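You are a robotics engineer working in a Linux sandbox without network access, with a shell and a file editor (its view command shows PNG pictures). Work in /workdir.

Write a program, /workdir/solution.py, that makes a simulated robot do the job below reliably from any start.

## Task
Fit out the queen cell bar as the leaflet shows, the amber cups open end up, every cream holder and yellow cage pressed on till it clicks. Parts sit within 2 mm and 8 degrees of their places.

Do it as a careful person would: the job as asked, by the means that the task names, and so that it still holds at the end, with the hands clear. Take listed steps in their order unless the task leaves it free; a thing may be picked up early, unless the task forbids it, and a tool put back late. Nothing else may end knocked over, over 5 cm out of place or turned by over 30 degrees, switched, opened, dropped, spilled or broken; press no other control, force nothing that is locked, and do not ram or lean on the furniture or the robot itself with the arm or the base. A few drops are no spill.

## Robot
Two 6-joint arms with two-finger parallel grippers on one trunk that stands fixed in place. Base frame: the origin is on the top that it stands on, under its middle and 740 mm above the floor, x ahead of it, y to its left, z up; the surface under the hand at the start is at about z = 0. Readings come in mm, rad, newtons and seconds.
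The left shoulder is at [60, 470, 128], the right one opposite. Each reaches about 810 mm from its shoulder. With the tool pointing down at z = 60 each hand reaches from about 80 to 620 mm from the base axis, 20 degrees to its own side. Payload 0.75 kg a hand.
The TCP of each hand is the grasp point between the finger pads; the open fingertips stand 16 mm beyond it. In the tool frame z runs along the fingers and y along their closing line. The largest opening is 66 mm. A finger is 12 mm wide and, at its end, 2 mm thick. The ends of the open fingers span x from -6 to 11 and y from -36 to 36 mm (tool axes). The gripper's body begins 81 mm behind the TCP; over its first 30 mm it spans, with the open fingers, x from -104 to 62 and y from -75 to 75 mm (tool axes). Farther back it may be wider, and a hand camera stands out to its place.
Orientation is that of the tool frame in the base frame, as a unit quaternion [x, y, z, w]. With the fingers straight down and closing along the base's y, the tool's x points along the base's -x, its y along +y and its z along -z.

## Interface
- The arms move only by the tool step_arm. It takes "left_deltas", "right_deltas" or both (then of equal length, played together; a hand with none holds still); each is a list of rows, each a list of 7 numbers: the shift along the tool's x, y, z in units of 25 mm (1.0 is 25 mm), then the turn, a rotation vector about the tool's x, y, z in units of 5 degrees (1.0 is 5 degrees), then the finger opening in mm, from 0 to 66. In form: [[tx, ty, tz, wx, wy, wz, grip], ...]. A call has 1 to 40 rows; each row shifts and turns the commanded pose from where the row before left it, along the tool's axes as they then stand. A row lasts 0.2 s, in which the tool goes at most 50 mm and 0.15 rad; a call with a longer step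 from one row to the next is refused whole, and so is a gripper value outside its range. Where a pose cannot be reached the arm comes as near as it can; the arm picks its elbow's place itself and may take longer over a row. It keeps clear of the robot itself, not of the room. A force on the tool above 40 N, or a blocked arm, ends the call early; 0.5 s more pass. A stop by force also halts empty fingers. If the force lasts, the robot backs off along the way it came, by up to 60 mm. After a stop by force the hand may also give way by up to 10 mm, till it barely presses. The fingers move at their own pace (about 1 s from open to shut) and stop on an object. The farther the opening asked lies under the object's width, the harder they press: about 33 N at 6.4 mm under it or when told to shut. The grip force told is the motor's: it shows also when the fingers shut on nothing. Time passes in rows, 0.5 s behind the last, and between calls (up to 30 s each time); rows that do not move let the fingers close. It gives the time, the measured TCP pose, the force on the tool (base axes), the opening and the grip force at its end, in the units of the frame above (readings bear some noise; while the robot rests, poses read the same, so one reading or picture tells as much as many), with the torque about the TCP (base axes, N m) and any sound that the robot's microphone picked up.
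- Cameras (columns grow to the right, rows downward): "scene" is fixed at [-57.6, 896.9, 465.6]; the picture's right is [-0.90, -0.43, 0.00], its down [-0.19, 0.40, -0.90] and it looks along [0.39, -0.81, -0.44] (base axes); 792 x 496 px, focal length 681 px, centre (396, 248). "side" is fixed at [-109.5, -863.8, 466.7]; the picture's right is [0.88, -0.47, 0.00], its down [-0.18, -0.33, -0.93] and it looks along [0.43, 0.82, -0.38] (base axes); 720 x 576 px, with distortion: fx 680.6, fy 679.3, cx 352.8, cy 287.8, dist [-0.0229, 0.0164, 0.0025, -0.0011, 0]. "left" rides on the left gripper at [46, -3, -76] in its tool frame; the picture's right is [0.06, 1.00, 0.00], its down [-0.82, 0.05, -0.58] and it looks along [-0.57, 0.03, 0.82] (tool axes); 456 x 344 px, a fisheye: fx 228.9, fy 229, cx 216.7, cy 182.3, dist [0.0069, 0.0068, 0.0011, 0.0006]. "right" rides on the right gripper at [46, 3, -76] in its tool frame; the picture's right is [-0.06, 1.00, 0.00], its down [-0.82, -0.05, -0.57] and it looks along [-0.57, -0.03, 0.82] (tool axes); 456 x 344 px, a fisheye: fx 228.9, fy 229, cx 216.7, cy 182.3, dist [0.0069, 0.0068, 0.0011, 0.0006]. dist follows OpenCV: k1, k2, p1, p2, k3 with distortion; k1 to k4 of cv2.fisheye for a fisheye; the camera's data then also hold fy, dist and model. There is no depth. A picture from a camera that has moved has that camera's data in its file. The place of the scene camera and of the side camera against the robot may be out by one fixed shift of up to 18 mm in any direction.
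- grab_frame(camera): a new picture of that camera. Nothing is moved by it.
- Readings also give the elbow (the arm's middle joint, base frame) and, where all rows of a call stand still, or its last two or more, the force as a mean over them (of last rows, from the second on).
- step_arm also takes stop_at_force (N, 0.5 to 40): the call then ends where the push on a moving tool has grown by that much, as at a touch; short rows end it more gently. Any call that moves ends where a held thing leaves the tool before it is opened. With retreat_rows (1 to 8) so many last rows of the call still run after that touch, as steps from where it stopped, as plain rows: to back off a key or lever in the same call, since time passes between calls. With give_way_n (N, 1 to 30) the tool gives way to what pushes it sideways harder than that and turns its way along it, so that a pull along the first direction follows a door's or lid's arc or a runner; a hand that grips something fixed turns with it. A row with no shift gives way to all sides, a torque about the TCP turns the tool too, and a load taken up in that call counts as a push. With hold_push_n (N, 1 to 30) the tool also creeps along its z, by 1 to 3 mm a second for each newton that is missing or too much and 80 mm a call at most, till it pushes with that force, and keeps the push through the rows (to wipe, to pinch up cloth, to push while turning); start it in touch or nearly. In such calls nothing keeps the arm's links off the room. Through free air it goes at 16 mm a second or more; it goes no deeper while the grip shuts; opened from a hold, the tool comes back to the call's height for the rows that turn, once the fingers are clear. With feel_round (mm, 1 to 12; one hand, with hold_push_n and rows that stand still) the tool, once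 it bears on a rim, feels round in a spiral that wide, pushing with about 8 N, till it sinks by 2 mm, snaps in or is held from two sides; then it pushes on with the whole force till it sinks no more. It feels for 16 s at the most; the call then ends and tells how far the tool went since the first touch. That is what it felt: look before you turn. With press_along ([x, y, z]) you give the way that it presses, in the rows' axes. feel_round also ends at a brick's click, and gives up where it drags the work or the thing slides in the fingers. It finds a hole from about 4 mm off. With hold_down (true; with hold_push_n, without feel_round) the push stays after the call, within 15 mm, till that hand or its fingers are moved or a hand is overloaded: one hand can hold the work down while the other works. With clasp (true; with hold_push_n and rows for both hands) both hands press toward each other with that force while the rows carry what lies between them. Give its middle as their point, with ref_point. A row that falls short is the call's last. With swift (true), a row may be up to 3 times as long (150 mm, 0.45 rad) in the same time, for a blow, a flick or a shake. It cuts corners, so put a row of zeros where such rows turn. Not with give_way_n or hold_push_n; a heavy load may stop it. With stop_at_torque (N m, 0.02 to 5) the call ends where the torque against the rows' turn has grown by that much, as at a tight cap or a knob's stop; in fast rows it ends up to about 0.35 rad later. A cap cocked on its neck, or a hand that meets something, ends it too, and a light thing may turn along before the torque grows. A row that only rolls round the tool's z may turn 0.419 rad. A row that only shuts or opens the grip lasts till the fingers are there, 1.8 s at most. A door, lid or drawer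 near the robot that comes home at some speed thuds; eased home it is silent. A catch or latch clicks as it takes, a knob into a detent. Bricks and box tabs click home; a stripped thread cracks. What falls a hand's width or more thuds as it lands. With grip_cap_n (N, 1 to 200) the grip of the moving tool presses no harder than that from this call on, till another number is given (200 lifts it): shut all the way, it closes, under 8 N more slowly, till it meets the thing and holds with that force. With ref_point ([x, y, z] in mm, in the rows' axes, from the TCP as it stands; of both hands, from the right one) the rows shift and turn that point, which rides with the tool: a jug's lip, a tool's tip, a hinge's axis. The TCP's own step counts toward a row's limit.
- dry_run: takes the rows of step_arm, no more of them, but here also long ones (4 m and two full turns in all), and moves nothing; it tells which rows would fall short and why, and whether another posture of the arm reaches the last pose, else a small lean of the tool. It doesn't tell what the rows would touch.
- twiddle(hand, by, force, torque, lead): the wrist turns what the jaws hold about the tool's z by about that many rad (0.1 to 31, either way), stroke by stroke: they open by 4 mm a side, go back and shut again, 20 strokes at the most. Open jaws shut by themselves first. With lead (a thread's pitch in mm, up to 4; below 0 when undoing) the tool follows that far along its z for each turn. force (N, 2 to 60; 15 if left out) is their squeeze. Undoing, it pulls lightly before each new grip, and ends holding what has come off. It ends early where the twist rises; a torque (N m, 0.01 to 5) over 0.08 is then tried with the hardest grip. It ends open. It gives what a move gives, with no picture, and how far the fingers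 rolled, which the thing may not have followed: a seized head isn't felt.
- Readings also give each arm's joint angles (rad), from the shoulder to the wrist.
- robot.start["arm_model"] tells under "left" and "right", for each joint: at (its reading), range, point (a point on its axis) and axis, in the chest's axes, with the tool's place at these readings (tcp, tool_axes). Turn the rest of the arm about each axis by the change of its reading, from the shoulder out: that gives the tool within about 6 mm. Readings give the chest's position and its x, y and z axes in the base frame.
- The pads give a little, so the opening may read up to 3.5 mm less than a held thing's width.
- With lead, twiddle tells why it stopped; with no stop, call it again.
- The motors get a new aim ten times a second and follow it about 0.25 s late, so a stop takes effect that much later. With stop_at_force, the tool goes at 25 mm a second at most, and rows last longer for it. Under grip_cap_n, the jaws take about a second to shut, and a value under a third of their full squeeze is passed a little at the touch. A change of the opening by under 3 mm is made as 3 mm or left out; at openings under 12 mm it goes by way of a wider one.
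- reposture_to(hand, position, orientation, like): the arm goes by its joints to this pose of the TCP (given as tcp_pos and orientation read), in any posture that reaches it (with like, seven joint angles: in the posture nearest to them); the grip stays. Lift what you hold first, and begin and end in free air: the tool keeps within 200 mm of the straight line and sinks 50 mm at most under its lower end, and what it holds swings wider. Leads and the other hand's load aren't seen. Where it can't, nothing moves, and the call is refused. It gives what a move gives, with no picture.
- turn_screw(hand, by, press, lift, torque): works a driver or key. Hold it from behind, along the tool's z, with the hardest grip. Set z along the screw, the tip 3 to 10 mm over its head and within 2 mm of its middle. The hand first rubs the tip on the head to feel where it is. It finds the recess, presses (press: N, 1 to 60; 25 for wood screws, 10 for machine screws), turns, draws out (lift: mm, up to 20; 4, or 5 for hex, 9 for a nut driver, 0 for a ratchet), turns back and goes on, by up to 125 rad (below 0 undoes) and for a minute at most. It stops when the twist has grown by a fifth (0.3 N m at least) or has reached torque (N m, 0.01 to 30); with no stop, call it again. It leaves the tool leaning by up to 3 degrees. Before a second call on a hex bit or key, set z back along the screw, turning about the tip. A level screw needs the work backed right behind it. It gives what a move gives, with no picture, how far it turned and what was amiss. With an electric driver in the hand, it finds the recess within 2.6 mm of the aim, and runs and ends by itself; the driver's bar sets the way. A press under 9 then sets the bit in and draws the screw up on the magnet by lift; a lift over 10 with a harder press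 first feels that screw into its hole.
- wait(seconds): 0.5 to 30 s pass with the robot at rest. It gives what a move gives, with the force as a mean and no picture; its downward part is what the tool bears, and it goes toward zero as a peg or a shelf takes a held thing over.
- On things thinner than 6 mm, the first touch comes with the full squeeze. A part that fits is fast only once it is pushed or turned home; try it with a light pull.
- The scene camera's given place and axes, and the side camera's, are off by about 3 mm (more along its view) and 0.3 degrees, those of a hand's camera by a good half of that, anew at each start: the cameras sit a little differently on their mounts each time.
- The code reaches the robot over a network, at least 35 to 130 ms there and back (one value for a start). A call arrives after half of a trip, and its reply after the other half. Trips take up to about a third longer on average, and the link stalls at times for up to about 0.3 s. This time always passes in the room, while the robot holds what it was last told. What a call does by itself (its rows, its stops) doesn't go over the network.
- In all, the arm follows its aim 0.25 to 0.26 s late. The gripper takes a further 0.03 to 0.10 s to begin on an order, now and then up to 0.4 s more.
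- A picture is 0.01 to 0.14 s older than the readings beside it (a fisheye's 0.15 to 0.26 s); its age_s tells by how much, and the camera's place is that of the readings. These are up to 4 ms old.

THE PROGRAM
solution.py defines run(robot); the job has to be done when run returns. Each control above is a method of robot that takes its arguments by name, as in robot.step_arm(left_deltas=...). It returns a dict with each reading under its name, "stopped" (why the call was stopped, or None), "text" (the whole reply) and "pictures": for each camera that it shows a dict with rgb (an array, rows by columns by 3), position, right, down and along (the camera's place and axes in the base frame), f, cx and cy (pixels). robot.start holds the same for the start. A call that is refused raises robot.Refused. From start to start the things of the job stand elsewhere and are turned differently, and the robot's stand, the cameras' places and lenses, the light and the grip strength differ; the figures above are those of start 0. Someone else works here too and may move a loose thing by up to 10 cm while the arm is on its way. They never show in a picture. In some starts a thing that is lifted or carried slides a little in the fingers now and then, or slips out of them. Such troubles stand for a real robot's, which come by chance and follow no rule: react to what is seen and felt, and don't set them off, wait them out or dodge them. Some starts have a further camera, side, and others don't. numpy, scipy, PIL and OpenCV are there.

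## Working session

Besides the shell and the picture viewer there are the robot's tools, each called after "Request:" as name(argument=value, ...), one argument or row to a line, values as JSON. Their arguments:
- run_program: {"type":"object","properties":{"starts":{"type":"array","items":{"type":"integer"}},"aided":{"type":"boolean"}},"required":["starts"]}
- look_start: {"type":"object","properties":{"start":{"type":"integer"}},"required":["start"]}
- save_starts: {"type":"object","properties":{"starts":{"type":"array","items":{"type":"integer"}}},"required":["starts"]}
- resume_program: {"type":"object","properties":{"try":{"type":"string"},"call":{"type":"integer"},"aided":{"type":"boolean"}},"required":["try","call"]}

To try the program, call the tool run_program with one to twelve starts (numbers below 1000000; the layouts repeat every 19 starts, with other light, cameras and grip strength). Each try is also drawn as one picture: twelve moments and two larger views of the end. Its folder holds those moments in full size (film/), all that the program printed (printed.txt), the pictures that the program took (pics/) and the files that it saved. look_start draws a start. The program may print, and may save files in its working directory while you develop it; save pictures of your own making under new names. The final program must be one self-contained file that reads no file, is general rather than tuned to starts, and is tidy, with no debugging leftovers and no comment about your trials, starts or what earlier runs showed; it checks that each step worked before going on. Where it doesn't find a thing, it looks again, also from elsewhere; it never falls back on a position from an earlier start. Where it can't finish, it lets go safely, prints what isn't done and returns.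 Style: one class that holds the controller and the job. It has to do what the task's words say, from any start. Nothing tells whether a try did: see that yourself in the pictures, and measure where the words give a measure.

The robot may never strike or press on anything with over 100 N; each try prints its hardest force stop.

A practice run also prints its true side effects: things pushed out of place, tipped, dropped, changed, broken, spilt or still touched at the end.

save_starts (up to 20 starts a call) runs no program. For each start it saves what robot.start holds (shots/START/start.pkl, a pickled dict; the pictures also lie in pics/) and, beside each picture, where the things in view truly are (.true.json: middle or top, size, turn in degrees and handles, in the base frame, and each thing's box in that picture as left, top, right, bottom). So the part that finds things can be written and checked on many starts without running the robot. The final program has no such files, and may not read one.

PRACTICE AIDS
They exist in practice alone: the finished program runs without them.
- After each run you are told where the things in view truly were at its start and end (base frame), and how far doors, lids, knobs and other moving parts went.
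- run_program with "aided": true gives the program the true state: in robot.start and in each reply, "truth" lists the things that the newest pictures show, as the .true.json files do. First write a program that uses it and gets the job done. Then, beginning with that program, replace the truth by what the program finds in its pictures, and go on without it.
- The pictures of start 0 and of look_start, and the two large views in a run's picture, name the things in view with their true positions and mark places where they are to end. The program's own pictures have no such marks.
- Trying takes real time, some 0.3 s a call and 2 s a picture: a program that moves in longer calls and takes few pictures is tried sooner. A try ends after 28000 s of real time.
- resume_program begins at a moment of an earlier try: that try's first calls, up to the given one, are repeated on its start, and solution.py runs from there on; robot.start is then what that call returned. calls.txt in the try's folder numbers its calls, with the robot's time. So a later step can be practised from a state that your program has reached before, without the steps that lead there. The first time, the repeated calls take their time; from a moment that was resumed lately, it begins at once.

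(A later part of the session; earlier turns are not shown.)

```bash
cd /workdir && cat src/50_parts.py src/60_survey.py src/70_choose.py
```

```text
    # ------------------------------------------------------------------ measuring a part

    def cut_patch(self, view, kind, centre, margin):
        """The bit of a picture round a place, straightened: likeness to the kind, and lightness, as local contrasts."""
        shape = SHAPES[kind]
        distance, frame = np.linalg.norm(centre - view.eye), frame_of(centre - view.eye)
        count = int((np.hypot(shape.radius, shape.half) + margin) / shape.pixel)
        across = np.moveaxis(np.mgrid[-count:count + 1, -count:count + 1], 0, -1) * shape.pixel
        rays = unit(across @ frame[:, :2].T + distance * frame[:, 2])
        pixels = to_pixels(view.lens, rays @ view.axes)
        tones = sample(view.tones, pixels)
        patch = Record(eye=view.eye, rays=rays, across=across @ frame[:, :2].T, shape=shape,
                       free=self.is_free(view, pixels).astype(np.float32)[..., None],
                       softness=max(distance / view.lens.focal[0] / shape.pixel, 0.8))
        patch.cover = blur(patch.free, shape.scale / shape.pixel)[..., None] + 1e-6
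        alike = likeness(kind, tones)
        if kind == "holder":
            # Where the green board borders on wood, a thin seam has the holder's colour.
            alike = opened(alike, 7)
        patch.seen = self.contrast(patch, np.dstack([alike, tones[..., 0]]))
        patch.seen[..., 1] = 0.4 * np.tanh(patch.seen[..., 1] / 0.4)
        return patch

    @staticmethod
    def contrast(patch, layers):
        return (layers - blur(layers * patch.free, patch.shape.scale / patch.shape.pixel) / patch.cover) * patch.free

    def expected(self, patch, centre, axis):
        layers = render(patch.shape, centre, axis, patch.eye, patch.rays, patch.softness)
        return self.contrast(patch, layers).reshape(-1, layers.shape[-1])

    @staticmethod
    def explain(shape, products, matches):
        """How strong each layer is in the likeness and the lightness, and how much of the picture that explains."""
        strengths, score = [], 0
        for channel, (usual, spread, noise) in enumerate(LAYER_MODELS):
            weight, prior = (shape.pixel / noise) ** 2, spread ** -2.0
            pulled = matches[..., channel] * weight + prior * usual
            strengths.append(pulled @ np.linalg.inv(products * weight + np.diag(prior)))
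            score = score + (strengths[-1] * pulled).sum(-1) - prior @ usual ** 2
        return np.stack(strengths, -1), score

    def seek_part(self, view, kind, centre, axes, reach):
        """For each of these axes, the score and place of the best match within reach of a centre."""
        shape, patch, found = SHAPES[kind], self.cut_patch(view, kind, centre, reach + 3), []
        steps = int(reach / shape.pixel)
        inner = np.s_[steps:len(patch.rays) - steps, steps:len(patch.rays) - steps]
        for axis in axes:
            layers = render(shape, centre, axis, patch.eye, patch.rays[inner], patch.softness)
            layers -= blur(layers, shape.scale / shape.pixel)
            matches = np.array([[cv2.matchTemplate(seen, layer, cv2.TM_CCORR) for seen in cv2.split(patch.seen)]
                                for layer in cv2.split(layers)]).transpose(2, 3, 0, 1)
            scores = self.explain(shape, np.tensordot(layers, layers, [(0, 1)] * 2), matches)[1]
            i, j = np.unravel_index(scores.argmax(), scores.shape)
            middle = len(patch.rays) // 2 - steps
            found.append((scores[i, j], centre + patch.across[middle + i, middle + j], axis))
        return found

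    def fit_part(self, views, kind, centre, axis, ways, start=None, rounds=6):
        """Fits a part's pose to pictures. Each row of ways is a shift and a turn by which it may be off, as a spread."""
        shape, ways = SHAPES[kind], np.array(ways, float)

        def pose_of(x):
            return centre + x @ ways[:, :3], turn(x @ ways[:, 3:]) @ axis

        x = np.zeros(len(ways)) if start is None else start
        patches = [self.cut_patch(view, kind, pose_of(x)[0], 7) for view in views]
        steps = shape.pixel / (np.linalg.norm(ways[:, :3], axis=1) + np.linalg.norm(ways[:, 3:], axis=1) * shape.half)
        noises = np.array([noise for _, _, noise in LAYER_MODELS]) / shape.pixel
        for turn_number in range(rounds):
            normal, slope, scores = np.eye(len(x)), x.copy(), []
            for patch in patches:
                seen, layers = patch.seen.reshape(-1, 2), self.expected(patch, *pose_of(x))
                strengths, score = self.explain(shape, layers.T @ layers, layers.T @ seen)
                changes = np.array([(self.expected(patch, *pose_of(x + step * e)) - layers) @ strengths / noises / step
                                    for step, e in zip(steps * (-1) ** turn_number, np.eye(len(x)))])
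                rim = unit(layers[:, -1])[:, None]
                rates = (changes - rim * (changes * rim).sum(1, keepdims=True)).reshape(len(x), -1)
                normal += rates @ rates.T
                slope += rates @ ((layers @ strengths - seen) / noises).ravel()
                scores.append(score)
            x = x - np.clip(1.4 * np.linalg.solve(normal, slope), -4 * steps, 4 * steps)
        return Record(kind=kind, centre=pose_of(x)[0], axis=pose_of(x)[1], score=sum(scores) - x @ x)

    @staticmethod
    def attitudes(kind):
        """The axes that a part is tried with: upright, upside down, lying every way and, if it is short, tipped."""
        if kind == "cage":
            return [UP, -UP] + [about(UP, azimuth) @ EX for azimuth in range(0, 360, 15)]
        return [UP, -UP] + [about(UP, azimuth) @ about(EY, tilt) @ UP
                            for tilt, step in ((90, 30), (25, 60)) for azimuth in range(0, 360, step)]

    def spot_part(self, view, part):
        """The best match to a part in one picture, put down along the line of sight on whatever lies there."""
        _, centre, axis = max(self.seek_part(view, part.kind, part.centre, self.attitudes(part.kind), 15 + part.doubt),
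                              key=lambda match: match[0])
        ray = view.eye + np.linspace(0.5, 1.3, 160)[:, None] * (centre - view.eye)
        grounded = ray[:, 2] < self.levels(ray) + reach_down(part.kind, axis)
        return Record(kind=part.kind, centre=ray[grounded.argmax()] if grounded.any() else centre, axis=axis)

    def identify(self, views, part):
        """The best fit of a part to several pictures; its lead is that over the best fit that is turned otherwise."""
        axes, guesses = self.attitudes(part.kind), []
        for matches in zip(*(self.seek_part(view, part.kind, part.centre, axes, 9) for view in views)):
            sights = [unit(centre - view.eye) for view, (_, centre, _) in zip(views, matches)]
            flats = [np.eye(3) - np.outer(sight, sight) for sight in sights]
            gaps = sum(flat @ (centre - part.centre) for flat, (_, centre, _) in zip(flats, matches))
            centre = part.centre + np.linalg.solve(sum(flats) + 0.02 * np.eye(3), gaps)
            miss = sum(((flat @ (match[1] - centre)) ** 2).sum() for flat, match in zip(flats, matches))
            guesses.append((sum(match[0] for match in matches) / (1 + miss / 20), centre, matches[0][2]))
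        best = sorted(guesses, key=lambda guess: -guess[0])[:3]
        lying = max((guess for guess in guesses if abs(guess[2][2]) < 0.5), key=lambda guess: guess[0])
        tried = {tuple(axis.round(2) + 0): (centre, axis) for _, centre, axis in
                 [(0, best[0][1], -best[0][2]), guesses[0], lying, *best]}
        fits = sorted((self.fit_part(views, part.kind, centre, axis, loose_ways(axis, 10, 6, 0.3))
                       for centre, axis in tried.values()), key=lambda fit: -fit.score)
        fits[0].lead = fits[0].score - max([fit.score for fit in fits if fit.axis @ fits[0].axis < 0.75] + [0])
        return fits[0]

    def put_to_rest(self, part):
        """Sets a fitted part on what it lies on; its lift is how much higher the arm that saw it finds it."""
        if abs(part.axis[2]) > np.cos(np.radians(12)):
            part.axis = UP * np.sign(part.axis[2])
        foot = part.centre[2] - reach_down(part.kind, part.axis)
        part.lift = min(foot - self.levels(outline_of(part)), key=abs)
        if abs(part.lift) > 6:
            part.lift = 0.0
        part.centre = part.centre - part.lift * UP
        return part

    # ------------------------------------------------------------------ getting to know the table

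    def get_ready(self):
        """Learns how each camera sits on its gripper and takes both arms out of the way."""
        for arm in self.arms.values():
            self.reposture(arm, arm.q)
            self.set_grip(arm, 66)
            arm.finger_fit = self.fit_fingers(self.look(arm))
            if arm.finger_fit:
                arm.calibration[10:] = arm.finger_fit.x
            self.park(arm)

    def overview(self, shift=0.0):
        """Pictures of the whole table from above the height of all that stands on it."""
        views = []
        for arm in self.arms.values():
            self.set_grip(arm, 66)
            for x, y, pitch in OVERVIEW_STOPS:
                place = np.array([x + shift, np.sign(arm.shoulder[1]) * (y + shift), 300.0])
                stance = self.stance(arm, place, tool_axes(0, pitch), self.obstacles(), 66, rise=0, least=5)
                if stance:
                    self.travel(arm, stance.q)
                    views.append(self.look(arm))
        return views

    def plans(self, views, kinds, height, screens=()):
        """The table from above: its likeness to each kind, as the nearest pictures show it past the screens."""
        points = np.dstack([PLAN_GRID, np.full(PLAN_GRID.shape[:2], height)])
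        totals, weights = 0, 0.02
        for view in views:
            pixels = self.project(view, points)
            seen = self.is_free(view, pixels)
            if len(screens):
                seen[seen] = ~hidden(points[seen], view.eye, screens)
            weight = seen * (400 / np.linalg.norm(points - view.eye, axis=-1)) ** 6
            totals = totals + weight * np.array([sample(likeness(kind, view.tones), pixels) for kind in kinds])
            weights = weights + weight
        return (totals / weights * self.table).astype(np.float32)

    def seek_table(self, views):
        """Marks the cells of the plan that lie on the table."""
        wood = ndimage.binary_opening(self.plans(views, ["table"], 0)[0] > 0.5, iterations=3)
        regions = ndimage.label(wood)[0]
        if wood.mean() > 0.2:
            cells = np.argwhere(regions == np.bincount(regions[wood]).argmax())[:, ::-1].astype(np.int32)
            self.table = cv2.fillConvexPoly(np.zeros_like(self.table), cv2.convexHull(cells), 1.0)

    def seek_jig(self, views):
        """The jig's rough place and turn from the picture that shows it best, or None."""
        score, place, yaw = max((best_match(self.plans([view], ["jig"], PLATE_TOP - 5)[0], jig_pattern, 165,
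                                            np.arange(-88, 90, 4)) for view in views), key=lambda match: match[0])
        return np.r_[place[:2], np.radians(yaw)] if score > 0.33 else None

    def seek_fixtures(self, views, margin):
        """Puts boxes round the leaflet, the wall behind it and the two boards."""
        score, foot, yaw = best_match(self.plans(views, ["white"], 0)[0], leaflet_pattern, 245, np.arange(-45, 46))
        if score > 0.3:
            axes = about(UP, yaw) @ about(EY, LEAFLET_LEAN)
            self.fixtures["white"] = [box(foot + axes @ [50, 0, 160], axes, np.array([56, LEAFLET_HALF + 8, 165]) + margin),
                                      box([foot[0] + 330, 0, 0], np.eye(3), [100, 1000, 1000])]
        for kind, half in BOARDS.items():
            board, table = self.plans(views, [kind, "table"], 2 * half[2], self.jig_boxes(JIG_BOXES[:1], 5))
            found = best_match(board - table, functools.partial(slab_pattern, *half[:2], 12), 140, np.arange(-90, 90, 2))
            if found[0] > 1.2:
                self.fixtures[kind] = [box(found[1] + half[2] * UP, about(UP, found[2]), np.array(half) + [margin, margin, 0])]

    def seek_parts(self, views):
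        """All that looks like a loose part; what does not lie on the table or the green board is less likely."""
        stacks = [block for socket in self.sockets for block in self.stack_blocks(socket)[1:]]
        screens = self.robot_boxes() + self.fixtures.get("white", []) + self.jig_boxes(stacks, 4)
        plans = self.plans(views, ("far holder", "far cup", "cage", "table", "green"), 10, screens)
        setting = 0.3 + 0.7 * ramp(blur(np.minimum(plans[2:].sum(0), 1), 20 / PLAN_CELL), 0.3, 0.65)
        parts = []
        for (kind, shape), plan in zip(SHAPES.items(), plans):
            long = shape.half > 2 * shape.radius
            half = np.array([shape.half if long else shape.radius, shape.radius])
            scores, yaws = match_plan(plan, functools.partial(slab_pattern, *half, 9), shape.half + 22,
                                      np.arange(0, 180, 10) if long else [0])
            scores *= np.maximum(setting, 0.8 * long)
            for _ in range(12):
                cell = np.unravel_index(scores.argmax(), scores.shape)
                if scores[cell] < 0.03:
                    break
                axes = about(UP, yaws[cell])
                parts.append(likely_part(kind, np.r_[PLAN_GRID[cell], 10], axes @ EX if long else UP, scores[cell]))
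                scores[(np.abs((PLAN_GRID - PLAN_GRID[cell]) @ axes[:2, :2]) < half * 1.4 + 4).all(-1)] = 0
        return parts

    def sight_jig(self, view, spread=(4, 0.02), search=8):
        """Fits the jig in a picture and lets the calibration learn from it."""
        fit = self.fit_jig(view, self.jig, spread, search)
        if fit:
            self.note_jig(fit)
            self.place_view(view)
        return fit

    def calibrate_arm(self, arm):
        """Looks at the jig from postures as unlike as may be, so that the arm's errors show."""
        seen = []
        for attempt in range(16):
            if attempt in (0, 3):
                stances = [stance for socket in self.sockets[::3] for stance in
                           self.vantages([arm], self.seat(socket), (160, 220, 300) if attempt else (230, 320), (-45, -25, 0, 25))]
            if len(seen) == 11 or not stances:
                break
            novelty = [min([np.linalg.norm((stance.q - q) * [2, 2, 2, 1, 1.5, 0.6]) for q in seen] + [0.8 if attempt < 3 else 2])
                       - 0.2 * stance.cost - stance.distance / 200 for stance in stances]
            stance = stances.pop(int(np.argmax(novelty)))
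            self.travel(arm, stance.q)
            view = self.look(arm)
            if self.sight_jig(view, (15, 0.1), 26) if len(seen) < 3 else self.sight_jig(view):
                seen.append(view.q)
        return len(seen) >= 4

    # ------------------------------------------------------------------ choosing a move

    @staticmethod
    def holds(part, axes, pitch):
        """Places of the tool at which the fingertips lie beside a part, the best first."""
        shape, sine = SHAPES[part.kind], np.sin(np.radians(pitch))
        if abs(part.axis[2]) > 0.7:
            tip = FINGERTIP - TIP_HALF_WIDTH * sine * EX
            return [part.centre + along * part.axis * np.sign(part.axis[2]) - axes @ tip for along in shape.holds[0]]
        return [part.centre + along * part.axis + (TIP_HALF_WIDTH * abs(sine) - depth) * UP - axes @ FINGERTIP
                for depth in (min(shape.radius - 1.2, 9), shape.radius * 0.4) for along in shape.holds[1]]

    def grasps(self, part, arms):
        """The ways to take hold of a part: for each arm and each attitude of the part in the hand, the best."""
        shape, boxes, best = SHAPES[part.kind], self.obstacles(part), {}
        top = part.centre[2] + reach_down(part.kind, part.axis)
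        for arm, heading, pitch in itertools.product(arms, bearing(part.axis) + HEADINGS, PITCHES):
            axes = tool_axes(heading, pitch)
            skew = abs(axes[:, 1] @ part.axis)
            if skew > (0.45 if abs(part.axis[2]) > 0.7 else 0.1):
                continue
            for (rank, place), room in itertools.product(enumerate(self.holds(part, axes, pitch)), (16, 9)):
                grasp = self.stance(arm, place, axes, boxes, shape.width + room, top - (place + axes @ FINGERTIP)[2] + 22)
                if grasp:
                    grasp.opening, grasp.held = shape.width + room, self.as_held(part, place, axes)
                    grasp.cost += 0.7 * rank + 0.3 * (16 - room) + 0.03 * abs(pitch) + 10 * skew + arm.parked
                    key = arm.hand, round(lean_of(grasp.held) / 8)
                    best[key] = min(best.get(key, grasp), grasp, key=lambda each: each.cost)
                    break
        return list(best.values())

    @staticmethod
    def as_held(part, place, axes):
        """A part's pose in the frame of a tool whose fingers have shut on it."""
        return Record(kind=part.kind, centre=(part.centre - place) @ axes * [1, 0, 1], axis=unit(part.axis @ axes * [1, 0, 1]))

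    @staticmethod
    def as_set_down(held, place, axes):
        """Where a part comes to rest when a tool in this pose lets it go just over the table."""
        axis = axes @ held.axis
        axis = unit(axis * ([0, 0, 1] if abs(axis[2]) > 0.7 else [1, 1, 0]))
        centre = np.r_[(place + axes @ held.centre)[:2], reach_down(held.kind, axis)]
        return likely_part(held.kind, centre, axis, 1.0, doubt=4.0, known=True)

    @staticmethod
    def setting_pose(held, target, heading, tilt, on_socket):
        """The tool's pose that brings a held part, at this tilt, to its seat or just over a spot on the table."""
        axes = tool_axes(heading, lean_of(held) - tilt)
        place = target - axes @ held.centre
        if not on_socket:
            tips = FINGERTIP + np.outer((-1, 1), TIP_HALF_WIDTH * EX)
            place[2] = target[2] + max(0.7 - (outline_of(held) @ axes[2]).min(), 2.0 - (tips @ axes[2]).min())
        return place, axes

    def landing(self, arm, held, target, tilt, boxes, socket=None):
        """The best posture in which to put a held part on a socket or a spot; or None."""
        shape, found = SHAPES[held.kind], []
        opening = shape.width + (13 if socket else 18)
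        rise = APPROACH if socket else max(APPROACH, shape.half + 15)
        for heading in HEADINGS:
            stance = self.stance(arm, *self.setting_pose(held, target, heading, tilt, bool(socket)), boxes, opening, rise)
            if stance:
                stance.target, stance.heading, stance.tilt, stance.socket, stance.opening = target, heading, tilt, socket, opening
                if socket:
                    stance.cost += 2 * abs(np.sin(np.radians(heading) - self.jig[2]))
                else:
                    stance.cost += self.regrasp_cost(self.as_set_down(held, stance.place, stance.axes), boxes)
                found.append(stance)
        return min(found, key=lambda stance: stance.cost, default=None)

    def regrasp_cost(self, part, boxes):
        """The cost of the grasp that a part asks for next: from above if it stands, aslant if it lies."""
        for heading, pitch in ((0, 0), (60, 0), (-60, 0)) if part.axis[2] else ((bearing(part.axis), 35),):
            axes = tool_axes(heading, pitch)
            place, opening = self.holds(part, axes, pitch)[0], SHAPES[part.kind].width + 16
            stances = [self.stance(arm, place, axes, boxes, opening) for arm in self.arms.values()]
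            if any(stances):
                return min(stance.cost for stance in stances if stance)
        return 15.0

    def socket_landing(self, arm, held, sockets):
        landings = [self.landing(arm, held, self.seat(socket, held.kind), 0, self.obstacles(socket), socket) for socket in sockets]
        return min(filter(None, landings), key=lambda landing: landing.cost, default=None)

    def spots(self, part, sockets):
        """Free spots on the table, each with a cost for the way there and for the way on to a socket."""
        shape, boxes = SHAPES[part.kind], self.obstacles(part)
        upright = Record(kind=part.kind, centre=FINGERTIP + shape.holds[0][0] * UP, axis=-UP)
        fitters = [arm for arm in self.arms.values() if self.socket_landing(arm, upright, sockets)] or self.arms.values()
        points = np.insert(PLAN_GRID[::9, ::9][ndimage.minimum_filter(self.table, 41)[::9, ::9] > 0], 2, 0.0, axis=1)
        rooms = np.minimum(distances(points + 10 * UP, boxes), distances(points + 90 * UP, boxes) - 60)
        found = []
        for point, room in zip(points, rooms):
            if room > 30 and point[0] > 100:
                strains = [12 + np.linalg.norm(point - arm.shoulder) / 100 if q is None else min(self.strain(arm, q), 17)
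                           for arm in fitters for q in [self.solve(arm, point + 80 * UP, tool_axes(0, 0))]]
                way = np.linalg.norm(point - part.centre) + 0.5 * np.linalg.norm(point[:2] - self.jig[:2])
                found.append(Record(point=point, cost=min(strains) + way / 120 + max(60 - room, 0) / 15))
        return sorted(found, key=lambda spot: spot.cost)

    def spot_landing(self, arm, held, tilt, spots, boxes):
        found = []
        for spot in [spot for spot in spots if np.linalg.norm(spot.point - arm.shoulder) < 720][:70]:
            landing = self.landing(arm, held, spot.point, tilt, boxes)
            if landing:
                landing.cost += spot.cost
                found.append(landing)
            if len(found) == 6:
                break
        return min(found, key=lambda landing: landing.cost, default=None)

    def choose_move(self, part, sockets, arms):
        """A grasp and a landing: on a socket if that can be, else on the table, so that the part is nearer to it."""
        options, shape = [], SHAPES[part.kind]
        stands_true = part.axis[2] == 1 and part.centre[2] - shape.half < 25
        for grasp in self.grasps(part, arms):
            lean = lean_of(grasp.held)
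            off = abs(lean - shape.pitch[0])
            if off < 17:
                options.append((grasp.cost + shape.pitch[1] * off + 25 * (not stands_true), grasp, None))
            for (rest, detour), aslant in itertools.product(RESTS, {-shape.slant, 0, shape.slant}):
                if PITCH_LIMITS[0] <= wrap(lean - rest - aslant) <= PITCH_LIMITS[1]:
                    options.append((grasp.cost + detour + 0.15 * abs(aslant), grasp, rest + aslant))
        best, spots = (np.inf, None, None), None
        for cost, grasp, tilt in sorted(options, key=lambda option: option[0]):
            if cost + (0 if tilt is None else 2) > best[0]:
                continue
            if tilt is None:
                landing = self.socket_landing(grasp.arm, grasp.held, sockets)
            else:
                spots = self.spots(part, sockets) if spots is None else spots
                landing = self.spot_landing(grasp.arm, grasp.held, tilt, spots, self.obstacles(part))
            if landing and cost + landing.cost < best[0]:
                best = (cost + landing.cost, grasp, landing)
        if best[1] is None:
            raise Setback(f"no way was found to move a {part.kind}")
        return best[1:]
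```

```bash
cd /workdir && cat dev.py mk.py ed.py rep.sh sv.py devlib.py; ls runs | tail -30
```

```text
# ---------------- dev helpers
import pickle, time, sys, traceback, builtins, copy
np.set_printoptions(precision=1,suppress=True,linewidth=200)
_out=open('out.txt','w')
def print(*a,**k): builtins.print(*a,**k,file=_out,flush=True)
KN={'cream cup holder':'holder','amber cell cup':'cup','yellow roller cage':'cage'}
class Spy:
    def __init__(s,robot):
        s.r=robot; s.start=robot.start
        if 'arm_model' not in s.start: s.start={**pickle.load(open('/workdir/shots/0/start.pkl','rb')),**s.start}
        s.Refused=robot.Refused; s.n=0; s.truth=robot.start.get('truth') or []; s.t=0
    def __getattr__(s,name):
        f=getattr(s.r,name)
        def g(**k):
            rep=f(**k); s.n+=1
            if name=='grab_frame' and 'truth' in rep: s.truth=rep['truth']
            if 't' in rep: s.t=rep['t']
            for l in rep['text'].split('\n'):
                if not l.startswith(('left','right','chest','t:','taken','picture','truth','stops so')) and name!='grab_frame': print('      >>',s.n,l)
            return rep
        return g
class Dev(QueenCellBar):
    def __init__(s,robot):
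        super().__init__(Spy(robot)); s.views=[]; s.snaps={}; s.presses=[]; s.biases=[np.zeros(6)]
    def look(s,arm,*a,**k):
        v=super().look(arm,*a,**k); v.index=len(s.views)
        s.views.append(dict(hand=arm.hand,q=v.q,image=cv2.imencode('.png',v.image.astype(np.uint8))[1],opening=v.opening,call=s.robot.n,truth=s.robot.truth,
                            cal=arm.calibration.copy(),jig=None if s.jig is None else s.jig.copy(),tag=sys._getframe(1).f_code.co_name,
                            held=copy.deepcopy(arm.held),stacks=[list(k.stack) for k in s.sockets],notes=[]))
        return v
    def dump(s):
        pickle.dump(dict(views=s.views,start={k:v for k,v in s.robot.start.items()},snaps=s.snaps,fixtures=s.fixtures,
            lens={h:vars(a.lens) for h,a in s.arms.items() if a.lens},cal={h:a.calibration for h,a in s.arms.items()},jig=s.jig),open('log.pkl','wb'))
    def snap(s):
        s.snaps[s.robot.n]=pickle.dumps({k:v for k,v in vars(s).items() if k not in ('robot','views','snaps','jig_sightings')})
    def true(s,kind,c):
        T=[t for t in s.robot.truth if KN.get(t['name'])==kind]
        if not T: return ''
        t=min(T,key=lambda t:np.linalg.norm(np.array(t['centre'])-c))
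        return 'T%s t%d d%s'%(np.array(t['centre']).astype(int),t['tilt'],c-t['centre'])
    def diagnose(s,arm):
        print('DIAG',s.lw,'force',s.reply[arm.hand+'_ft_force'],s.reply[arm.hand+'_moment'],'q',s.reply[arm.hand+'_joint angles'],'cmd',arm.command.round(3).tolist(),'bias',arm.bias.round(3).tolist())
        print('DIAG',s.robot.r.dry_run(**{arm.hand+'_deltas':[[0,0,0.2,0,0,0,arm.grip]]})['text'][:400])
        for c in ('scene','side'):
            try: cv2.imwrite('diag_%d_%s.png'%(s.robot.n,c),np.asarray(s.robot.r.grab_frame(camera=c)['pictures'][c]['rgb'])[...,::-1])
            except Exception: pass
    def head(s): return '[%d v%d]'%(s.robot.n,len(s.views)-1)
    def move_one(s,part):
        print('\n#',s.head(),'t=%.0f'%s.robot.t,part.kind,part.centre,'%.2f'%part.promise); super().move_one(part)
    def release(s,arm,*a):
        if not arm.held: print(s.head(),'missed op',s.opening(arm),s.lw)
        super().release(arm,*a)
    def survey(s,views,*a,**k):
        s.nsurv=getattr(s,'nsurv',0)+1
        if s.nsurv>14: raise RuntimeError('too many surveys')
        super().survey(views,*a,**k); print(s.head(),'survey',list(s.fixtures),' '.join('%s%d,%d(%.2f)'%(p.kind[:2],*p.centre[:2],p.promise) for p in s.parts))
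    def calibrate_arm(s,arm):
        n=len(s.jig_sightings); ok=super().calibrate_arm(arm)
        print(s.head(),'cal',arm.hand,np.degrees(arm.calibration[:6]),arm.calibration[6:10]*1e3,arm.calibration[10:13],np.degrees(arm.calibration[13:]),np.array([f.misfit for f in s.jig_sightings[n:]]).round().astype(int),s.jig*[1,1,57.3]); return ok
    def identify(s,views,part):
        f=super().identify(views,part); s.views[-1]['notes'].append(('fit',copy.deepcopy(f)))
        print(s.head(),'ident',views[0].arm.hand,f.centre,'tilt %.0f az %.0f sc %.0f lead %.0f'%(angle_between(f.axis,UP),bearing(f.axis),f.score,f.lead),s.true(f.kind,f.centre)); return f
    def note(s,what,arm,a,b):
        h=s.head()
        if what not in ('press','bias') and s.presses: print('   press',' '.join(s.presses)); s.presses=[]
        if what=='move':
            g,l=b; print(h,'move',arm.hand,'lift %.1f'%a.lift,'h%.0f p%.0f op%d c%.1f lean %.0f ->'%(bearing(g.axes[:,1])-90,np.degrees(np.arctan2(-g.axes[2,0],-g.axes[2,2])),g.opening,g.cost,lean_of(g.held)),
                'S%d'%l.socket.y if l.socket else l.target[:2],'h%d tilt %d c%.1f'%(l.heading,l.tilt,l.cost))
        elif what=='pregrasp':
            s.views[-1]['notes'].append(('fit',copy.deepcopy(b))); print(h,'pregrasp shift',b.centre-a.centre-a.lift*UP,'sc %.0f'%(b.score),s.true(b.kind,b.centre))
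        elif what=='held':
            s.views[-1]['notes'].append(('fit',copy.deepcopy(b)))
            print(h,'held',arm.held.centre,'d',arm.held.centre-a.centre,'lean %.1f/%.1f op %.1f sc %.0f'%(lean_of(arm.held),lean_of(a),s.opening(arm),b.score),s.sw,s.true(b.kind,b.centre),getattr(s,'lw','')); s.lw=''
        elif what=='jig':
            if b is None: print(h,'jig NOFIT')
            else: s.jn='n%d sh%.2f'%(b.count,b.share)
        elif what=='gap': print(h,'   gap',b,'seat',a,getattr(s,'jn','')); s.jn=''
        elif what=='press': s.presses.append('%d:%.1f,%.1f,%.1f/%.0f%s'%(a,*b,s.reply[arm.hand+'_ft_force'][2],'!' if 'heard' in s.reply['text'] else ''))
        elif what=='down': print(h,'down',b.centre,b.axis,s.lw); s.lw=''
        elif what=='seated': print(h,'SEATED',b,a.y,s.true(b,s.seat(a,b)))
        elif what=='lower':
            s.lw='lw%s'%a
            if np.linalg.norm(a)>5: s.diagnose(arm)
        elif what=='bias':
            s.biases.append(np.abs(a))
            if np.abs(a).max()>0.022 or b>12: print(h,'BIAS',(a*1e3).round(),'off %.0f'%b)
        elif what=='swing': s.sw='sw%.0f/%.0f'%(a,b.score)
        elif what=='sits':
            c,b=b; s.views[-1]['notes'].append(('fit',copy.deepcopy(b))); print(h,'sits',a,b.centre-c,'t%.0f sc %.0f'%(angle_between(b.axis,UP),b.score),s.true(b.kind,c))
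        else: print(h,what,a,b)
RESUME=None
def run(robot):
    d=Dev(robot); t0=time.time()
    try:
        if RESUME:
            L=pickle.load(open(f'/workdir/runs/{RESUME[0]}/log.pkl','rb')); vars(d).update(pickle.loads(L['snaps'][RESUME[1]])); d.robot.n=RESUME[1]; d.calibrated=True
        d.work(); d.finish()
    except Exception: print(traceback.format_exc())
    finally:
        print('END calls',d.robot.n,'views',len(d.views),'t %.0f'%d.robot.t,'real %.0f cpu %.0f'%(time.time()-t0,time.process_time()),[len(k.stack) for k in d.sockets],'maxbias',(np.max(d.biases,0)*1e3).round(),'rss',__import__('resource').getrusage(0).ru_maxrss//1024); d.dump()
import sys
from devlib import source
d=open('/workdir/dev.py').read()
if len(sys.argv)>2: d=d.replace('RESUME=None',f'RESUME=({sys.argv[1]!r},{sys.argv[2]})')
s=source()
if '\ndef run(robot)' in s: s=s[:s.index('\ndef run(robot)')]
open('/workdir/solution.py','w').write(s+d)
def sub(f,a,b,n=1):
    f=f if '/' in f or f.endswith('dev.py') else __import__('glob').glob(f'/workdir/src/{f}*')[0]
    s=open(f).read(); assert s.count(a)==n,(f,a,s.count(a)); open(f,'w').write(s.replace(a,b))
def between(f,a,b,new):
    f=f if '/' in f or f.endswith('dev.py') else __import__('glob').glob(f'/workdir/src/{f}*')[0]
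    s=open(f).read(); assert s.count(a)==1,(f,a,s.count(a)); i=s.index(a); j=len(s) if b is None else s.index(b,i+1)
    open(f,'w').write(s[:i]+new+s[j:])
#!/bin/bash
for d in /workdir/runs/$1_start*; do echo "== $(basename $d)"; grep -E "Looking|END|Traceback|Error|does not sit|>>|missed|not done|Not done" $d/out.txt | grep -v "heard: snap" | cut -c1-170 | uniq -c | head -${2:-14}; done
from devlib import *
run=sys.argv[1]; L=pickle.load(open(glob.glob(f'runs/{run}*/log.pkl')[0],'rb'))
idx=eval(sys.argv[2]) if len(sys.argv)>2 else range(len(L['views']))
idx=[i for i in idx if i<len(L['views'])]
cols=int(sys.argv[3]) if len(sys.argv)>3 else 4; sc=float(sys.argv[4]) if len(sys.argv)>4 else .8
box=eval(sys.argv[5]) if len(sys.argv)>5 else None
import cv2
dec=lambda a:a if a.ndim==3 else cv2.imdecode(a,1)
ims=[Image.fromarray(dec(L['views'][i]['image'])) for i in idx]
if box: ims=[i.crop(box) for i in ims]
print(len(L['views']))
mont(ims,'v/a.png',cols,sc,[f"{i} c{L['views'][i]['call']} {L['views'][i]['tag']}" for i in idx])
import pickle, glob, sys, time, os, numpy as np
np.set_printoptions(precision=2,suppress=True,linewidth=200)
def source(): return ''.join(open(f).read() for f in sorted(glob.glob('/workdir/src/*.py')))
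def load():
    open('/workdir/built.py','w').write(source())
    import importlib,built; return importlib.reload(built)
class Fake:
    def __init__(s,start): s.start=start
from types import SimpleNamespace as Record
from PIL import Image, ImageDraw
from mont import mont
def replay(M,run,only=None):
    L=pickle.load(open(f'/workdir/runs/{run}/log.pkl','rb'))
    if int(run[:3])<=21: M.LINK_FLEX=np.array([0.0, 0.5, 2.5, 4.0, 4.0, 0.0]) * 1e-3
    J=M.QueenCellBar(Fake(L['start']))
    for h,a in J.arms.items():
        if h in L['lens']: a.lens=Record(**L['lens'][h])
        a.calibration=L['cal'][h].copy(); a.finger_fit=Record(x=a.calibration[10:].copy(),information=np.diag([25,25,25,1e7,1e7,1e7]))
    J.jig=L['jig']
    V=[]
    for i,e in enumerate(L['views']):
        if only is not None and i not in only: V.append(None); continue
        a=J.arms[e['hand']]
        v=Record(arm=a,lens=a.lens,q=e['q'],image=(e['image'] if e['image'].ndim==3 else M.cv2.imdecode(e['image'],1)).astype(np.float32),opening=e['opening'],e=e)
        V.append(J.place_view(v)); v.tones=J.tones(v)
    return J,V,L
def pil(v): return Image.fromarray(np.clip(v.image,0,255).astype(np.uint8))
def from_pics(M,run,only,cals=None):
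    """views rebuilt from a run's pics (uncalibrated)"""
    import json
    start=pickle.load(open('/workdir/shots/0/start.pkl','rb'))
    J=M.QueenCellBar(Fake(start))
    fs=sorted(glob.glob(f'/workdir/runs/{run}/pics/*.png'),key=lambda f:int(os.path.basename(f).split('_')[0]))
    fs=[f for f in fs if not os.path.basename(f).startswith('000') and ('left' in f or 'right' in f)]
    V={}
    for i in sorted(set(only)|set(range(14))):
        f=fs[i]; d=json.load(open(f[:-3]+'json')); a=J.arms['left' if 'left' in f else 'right']
        d['rgb']=np.asarray(Image.open(f).convert('RGB'))
        axes=M.nearest_rotation(np.array([d['right'],d['down'],d['along']]).T)
        if a.lens is None:
            J.make_view(a,{**start['pictures'][a.hand],**{k:d[k] for k in ('f','fy','cx','cy','dist','rgb')}}); a.table_tones=[]
        ha=axes@a.lens.axes.T; a.q=J.posture(a,np.array(d['position'])-ha@a.lens.place,ha)
        J.reply={**J.reply,a.hand+'_opening':66.0}
        V[i]=J.make_view(a,d)
    return J,V
025_start8
025_start9
026_start0
026_start10
026_start11
026_start12
026_start14
026_start15
026_start16
026_start17
026_start18
026_start2
026_start3
026_start9
027_start15
028_start20
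028_start23
028_start24
028_start25
028_start26
028_start27
028_start28
028_start31
028_start32
028_start35
028_start37
028_start38
029_start28
029_start31
029_start38
```

```bash
cd /workdir && ./rep.sh 028 20; grep -n "does not go home" -B14 -A12 runs/028_start26/out.txt | cut -c1-260
```

```text
== 028_start20
      1 END calls 1198 views 208 t 1934 real 1597 cpu 189 [3, 3, 3, 3] maxbias [18. 24. 30. 11. 25. 24.] rss 313
== 028_start23
      1 A cup does not sit right; it is taken up again.
      1 Looking again: no cup is where one seemed to be.
      1       >> 810 stopped in row 1 (left hand): the held thing left the tool; the commanded pose is now the measured one
      1 Looking again: stopped in row 1 (left hand): the held thing left the tool; the commanded pose is now the measured one.
      1 END calls 1361 views 265 t 2238 real 1880 cpu 293 [3, 3, 3, 3] maxbias [14. 30. 30. 14. 30. 16.] rss 329
== 028_start24
      1 END calls 1275 views 224 t 1973 real 1602 cpu 214 [3, 3, 3, 3] maxbias [12. 16. 30. 14. 30. 18.] rss 319
== 028_start25
      1 A cup does not sit right; it is taken up again.
      1 END calls 1297 views 228 t 1997 real 1637 cpu 202 [3, 3, 3, 3] maxbias [20. 24. 30. 13. 21. 29.] rss 320
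== 028_start26
      1 Looking again: no holder is where one seemed to be.
      1 Looking again: a holder does not go home.
      1 Looking again: a place is out of reach.
      1 A cup does not sit right; it is taken up again.
      1 END calls 1456 views 259 t 2220 real 1763 cpu 243 [3, 3, 3, 3] maxbias [13. 28. 30. 15. 27. 16.] rss 321
== 028_start27
      1 END calls 1168 views 204 t 1740 real 1431 cpu 180 [3, 3, 3, 3] maxbias [14. 24. 30. 10. 20. 17.] rss 312
== 028_start28
      3 A cup does not sit right; it is taken up again.
      1 END calls 1454 views 264 t 2342 real 1955 cpu 282 [3, 3, 3, 3] maxbias [14. 16. 20. 13. 14. 15.] rss 328
== 028_start31
      1 A cup does not sit right; it is taken up again.
      1 END calls 1228 views 215 t 1869 real 1491 cpu 181 [3, 3, 3, 3] maxbias [18. 30. 30. 22. 19. 29.] rss 322
== 028_start32
      1 A cup does not sit right; it is taken up again.
      1 Looking again: no cage is where one seemed to be.
      1 END calls 1333 views 240 t 2036 real 1706 cpu 227 [3, 3, 3, 3] maxbias [11. 23. 30. 12. 18. 15.] rss 301
== 028_start35
      1 A cup does not sit right; it is taken up again.
      1 END calls 1287 views 236 t 2105 real 1800 cpu 255 [3, 3, 3, 3] maxbias [ 9. 20. 30. 13. 21. 11.] rss 316
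== 028_start37
      2 A cup does not sit right; it is taken up again.
      1 END calls 1335 views 237 t 2048 real 1700 cpu 219 [3, 3, 3, 3] maxbias [19. 22. 29. 21. 15. 24.] rss 302
== 028_start38
      1 Looking again: the holder is no longer there.
      1 Looking again: a cage does not go home.
      1       >> 1117 heard: pop
      1 A cup does not sit right; it is taken up again.
      8 Looking again: no cup is where one seemed to be.
      1 Traceback (most recent call last):
      1     if s.nsurv>14: raise RuntimeError('too many surveys')
      1 RuntimeError: too many surveys
      1 END calls 1577 views 331 t 2605 real 1894 cpu 255 [3, 3, 3, 1] maxbias [11. 18. 17. 13. 12. 21.] rss 349
15-# [205 v59] t=424 holder [225. 123.  10.] 0.67
16-[211 v61] ident right [225.8 125.3  12.4] tilt 4 az -87 sc 945 lead 168 T[223 126  13] t0 d[ 2.8 -0.7 -0.6]
17-[218 v63] ident left [224.7 124.3  12.9] tilt 3 az 126 sc 1038 lead 205 T[223 126  13] t0 d[ 1.7 -1.7 -0.1]
18-[218 v63] move left lift -0.1 h-40 p-0 op30 c3.4 lean 0 -> S75 h0 tilt 0 c0.5
19-[221 v64] pregrasp shift [ 0.  -0.3  0. ] sc 541 T[223 126  13] t0 d[ 1.7 -1.9 -0.1]
20-[233 v65] held [ 0.3 -0.3 13.6] d [-2.5 -0.3  1.1] lean -0.3/-0.3 op 20.7 sc 156 sw2/166 T[222 127  43] t1 d[ 1.8 -1.7 -2.2] lw[0.1 0.6 0.5]
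21-[236 v66] held [-0.8  0.1 14.4] d [-1.1  0.3  0.8] lean -0.3/-0.3 op 20.7 sc 161 sw3/161 T[302 -27  78] t1 d[ 5.3  0.  -2.4] 
22-[236 v66]    gap [ 4.6 -1.5 34.4] seat [303.  -25.5  41.3] n183 sh0.93
23-[249 v67] held [-0.4  0.2 14.4] d [-0.7  0.5  0.8] lean -0.3/-0.3 op 20.7 sc 158 sw1/157 T[298 -25  57] t1 d[ 4.2 -0.4 -2.2] 
24-[249 v67]    gap [-0.7 -0.1 13. ] seat [303.2 -25.3  41.5] n98 sh0.75
25-[253 v68] held [-0.6  0.4 14.8] d [-0.9  0.7  1.2] lean -0.3/-0.3 op 20.7 sc 132 sw0/131 T[299 -25  56] t1 d[ 4.6  0.3 -3.1] 
26-[253 v68]    gap [ 0.6  0.2 11.8] seat [303.2 -25.2  41.2] n100 sh0.81
27-[257 v69] held [-0.9  0.4 15.9] d [-1.2  0.7  2.3] lean -0.3/-0.3 op 20.7 sc 168 sw1/169 T[298 -26  56] t1 d[ 5.4  0.7 -4.4] 
28-[257 v69]    gap [ 0.4 -0.2 10.4] seat [303.2 -25.2  41.2] n103 sh0.79
29:Looking again: a holder does not go home.
30-   press -1:-0.3,-0.7,5.5/0 0:-1.2,-0.3,5.0/0 3:-1.5,0.6,3.4/6 6:-1.4,0.3,3.4/4 9:-1.4,0.1,3.4/9 12:-2.7,-0.0,1.1/9 15:-3.1,0.2,-1.2/13 18:-3.0,0.1,-1.3/21 21:-3.0,0.2,-1.3/18 24:-2.8,-0.1,-4.0/24 27:-2.7,-0.1,-4.2/25 99:-3.2,1.4,-3.0/-2
31-[278 v70] held [-1.3  0.3 12.7] d [-0.4 -0.1 -3.2] lean 21.0/-0.3 op 20.7 sc 260 sw21/260 T[151 -72  51] t22 d[ 4.5 -3.2 -5.4] 
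32-Looking again: a place is out of reach.
33-[283 v71] held [ 0.   0.4 10.8] d [ 1.3  0.1 -1.9] lean 21.0/21.0 op 20.7 sc 253 sw8/270 T[ 153 -101   47] t1 d[ 3.1 -1.3 -4.2] 
34-[291 v71] down [154.1 -99.9   8. ] [ 0. -0.  1.] lw[ 2.  -2.1  0.9]
35-[327 v81] survey ['white', 'green', 'brown'] ho154,-99(1.00) ho243,87(0.66) ho468,-225(0.64) ho156,306(0.64) ca465,-393(0.62) ca234,-228(0.55) ca372,-375(0.55) ca303,-525(0.53) cu435,-3(0.43) cu243,204(0.35) cu228,177(0.33) cu189,120(0.24)
36-
37-# [329 v81] t=605 holder [154.1 -99.9   8. ] 1.00
38-[335 v83] ident right [154.1 -96.1   9.9] tilt 1 az -142 sc 600 lead 142 T[151 -96   8] t0 d[ 3.1 -0.1  1.9]
39-[335 v83] move right lift 1.9 h-140 p-0 op37 c0.2 lean 0 -> S-25 h-180 tilt 0 c0.1
40-[338 v84] pregrasp shift [-0.3 -0.1  0. ] sc 340 T[151 -96   8] t0 d[ 2.9 -0.3  1.9]
41-[347 v85] held [ 3.6 -0.2 12.3] d [ 0.6 -0.2  0.5] lean -0.1/-0.1 op 20.3 sc 197 sw1/193 T[152 -97  40] t0 d[4.1 0.  3.4] lw[-0.2  0.8  1.2]
```

```bash
cd /workdir && cat exp1.py | tail -60; cat e8.py
```

```text
import pickle
class Exp(QueenCellBar):
    def note(s,*a): pass
def run(robot):
    J=Exp(robot); rng=np.random.default_rng(1); R=[]
    for arm in J.arms.values():
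        J.reposture(arm,arm.q); J.park(arm)
    for hand,place,h,p in (('left',(250,-75,190),180,15),('left',(250,25,190),0,0),('right',(250,-175,190),0,15),('right',(200,25,190),180,0)):
        arm=J.arms[hand]; q=J.solve(arm,np.array(place,float),tool_axes(h,p))
        if q is None or J.strain(arm,q)==np.inf: q=J.solve(arm,np.array(place,float),tool_axes(h-20,p))
        try: J.travel(arm,q)
        except Setback as e: print(e); continue
        J.reposture(arm,q); c0=arm.command.copy(); d=np.ones(6); S=[]
        for k in range(110):
            d=np.where(rng.random(6)<0.2,-d,d); d=np.where(np.abs(arm.command-c0)>0.03,-np.sign(arm.command-c0),d)
            step=d*rng.choice([0,0,1,2,3,5,9],6)*1e-3
            if k%11==10: step*=0
            J.send(arm,[arm.command+step]); S.append(np.r_[arm.command,arm.q,J.reply['t']])
        R.append(dict(hand=hand,S=np.array(S),loads=J.loads(arm,q),sag=J.sag(arm,q),slack=J.slack(arm,q)))
    pickle.dump(R,open('exp.pkl','wb'))
from devlib import *
M=load(); J=M.QueenCellBar(Fake(pickle.load(open('shots/0/start.pkl','rb'))))
np.set_printoptions(precision=2)
Rs=[pickle.load(open(f'runs/029_start{s}/exp.pkl','rb')) for s in (28,31,38)]
arm=J.arms['left']; X=[]
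for R in Rs:
    S=R[0]['S']; lag=(S[:,2]-S[:,8])*1e3; lag-=lag.mean()
    P=np.array([J.chain(arm,s[:6])[0] for s in S]); st=np.linalg.norm(np.diff(P,axis=0),axis=1)
    X+=list(zip(st,lag[1:],lag[:-1]))
X=np.array(X)
for lo,hi in ((0,1e-6),(1e-6,1.2),(1.2,2),(2,3),(3,4.5),(4.5,6),(6,20)):
    m=(X[:,0]>=lo)&(X[:,0]<hi); print(lo,hi,m.sum(),'sd lag',X[m,1].std().round(1),'corr with previous',np.corrcoef(X[m,1],X[m,2])[0,1].round(2))
```

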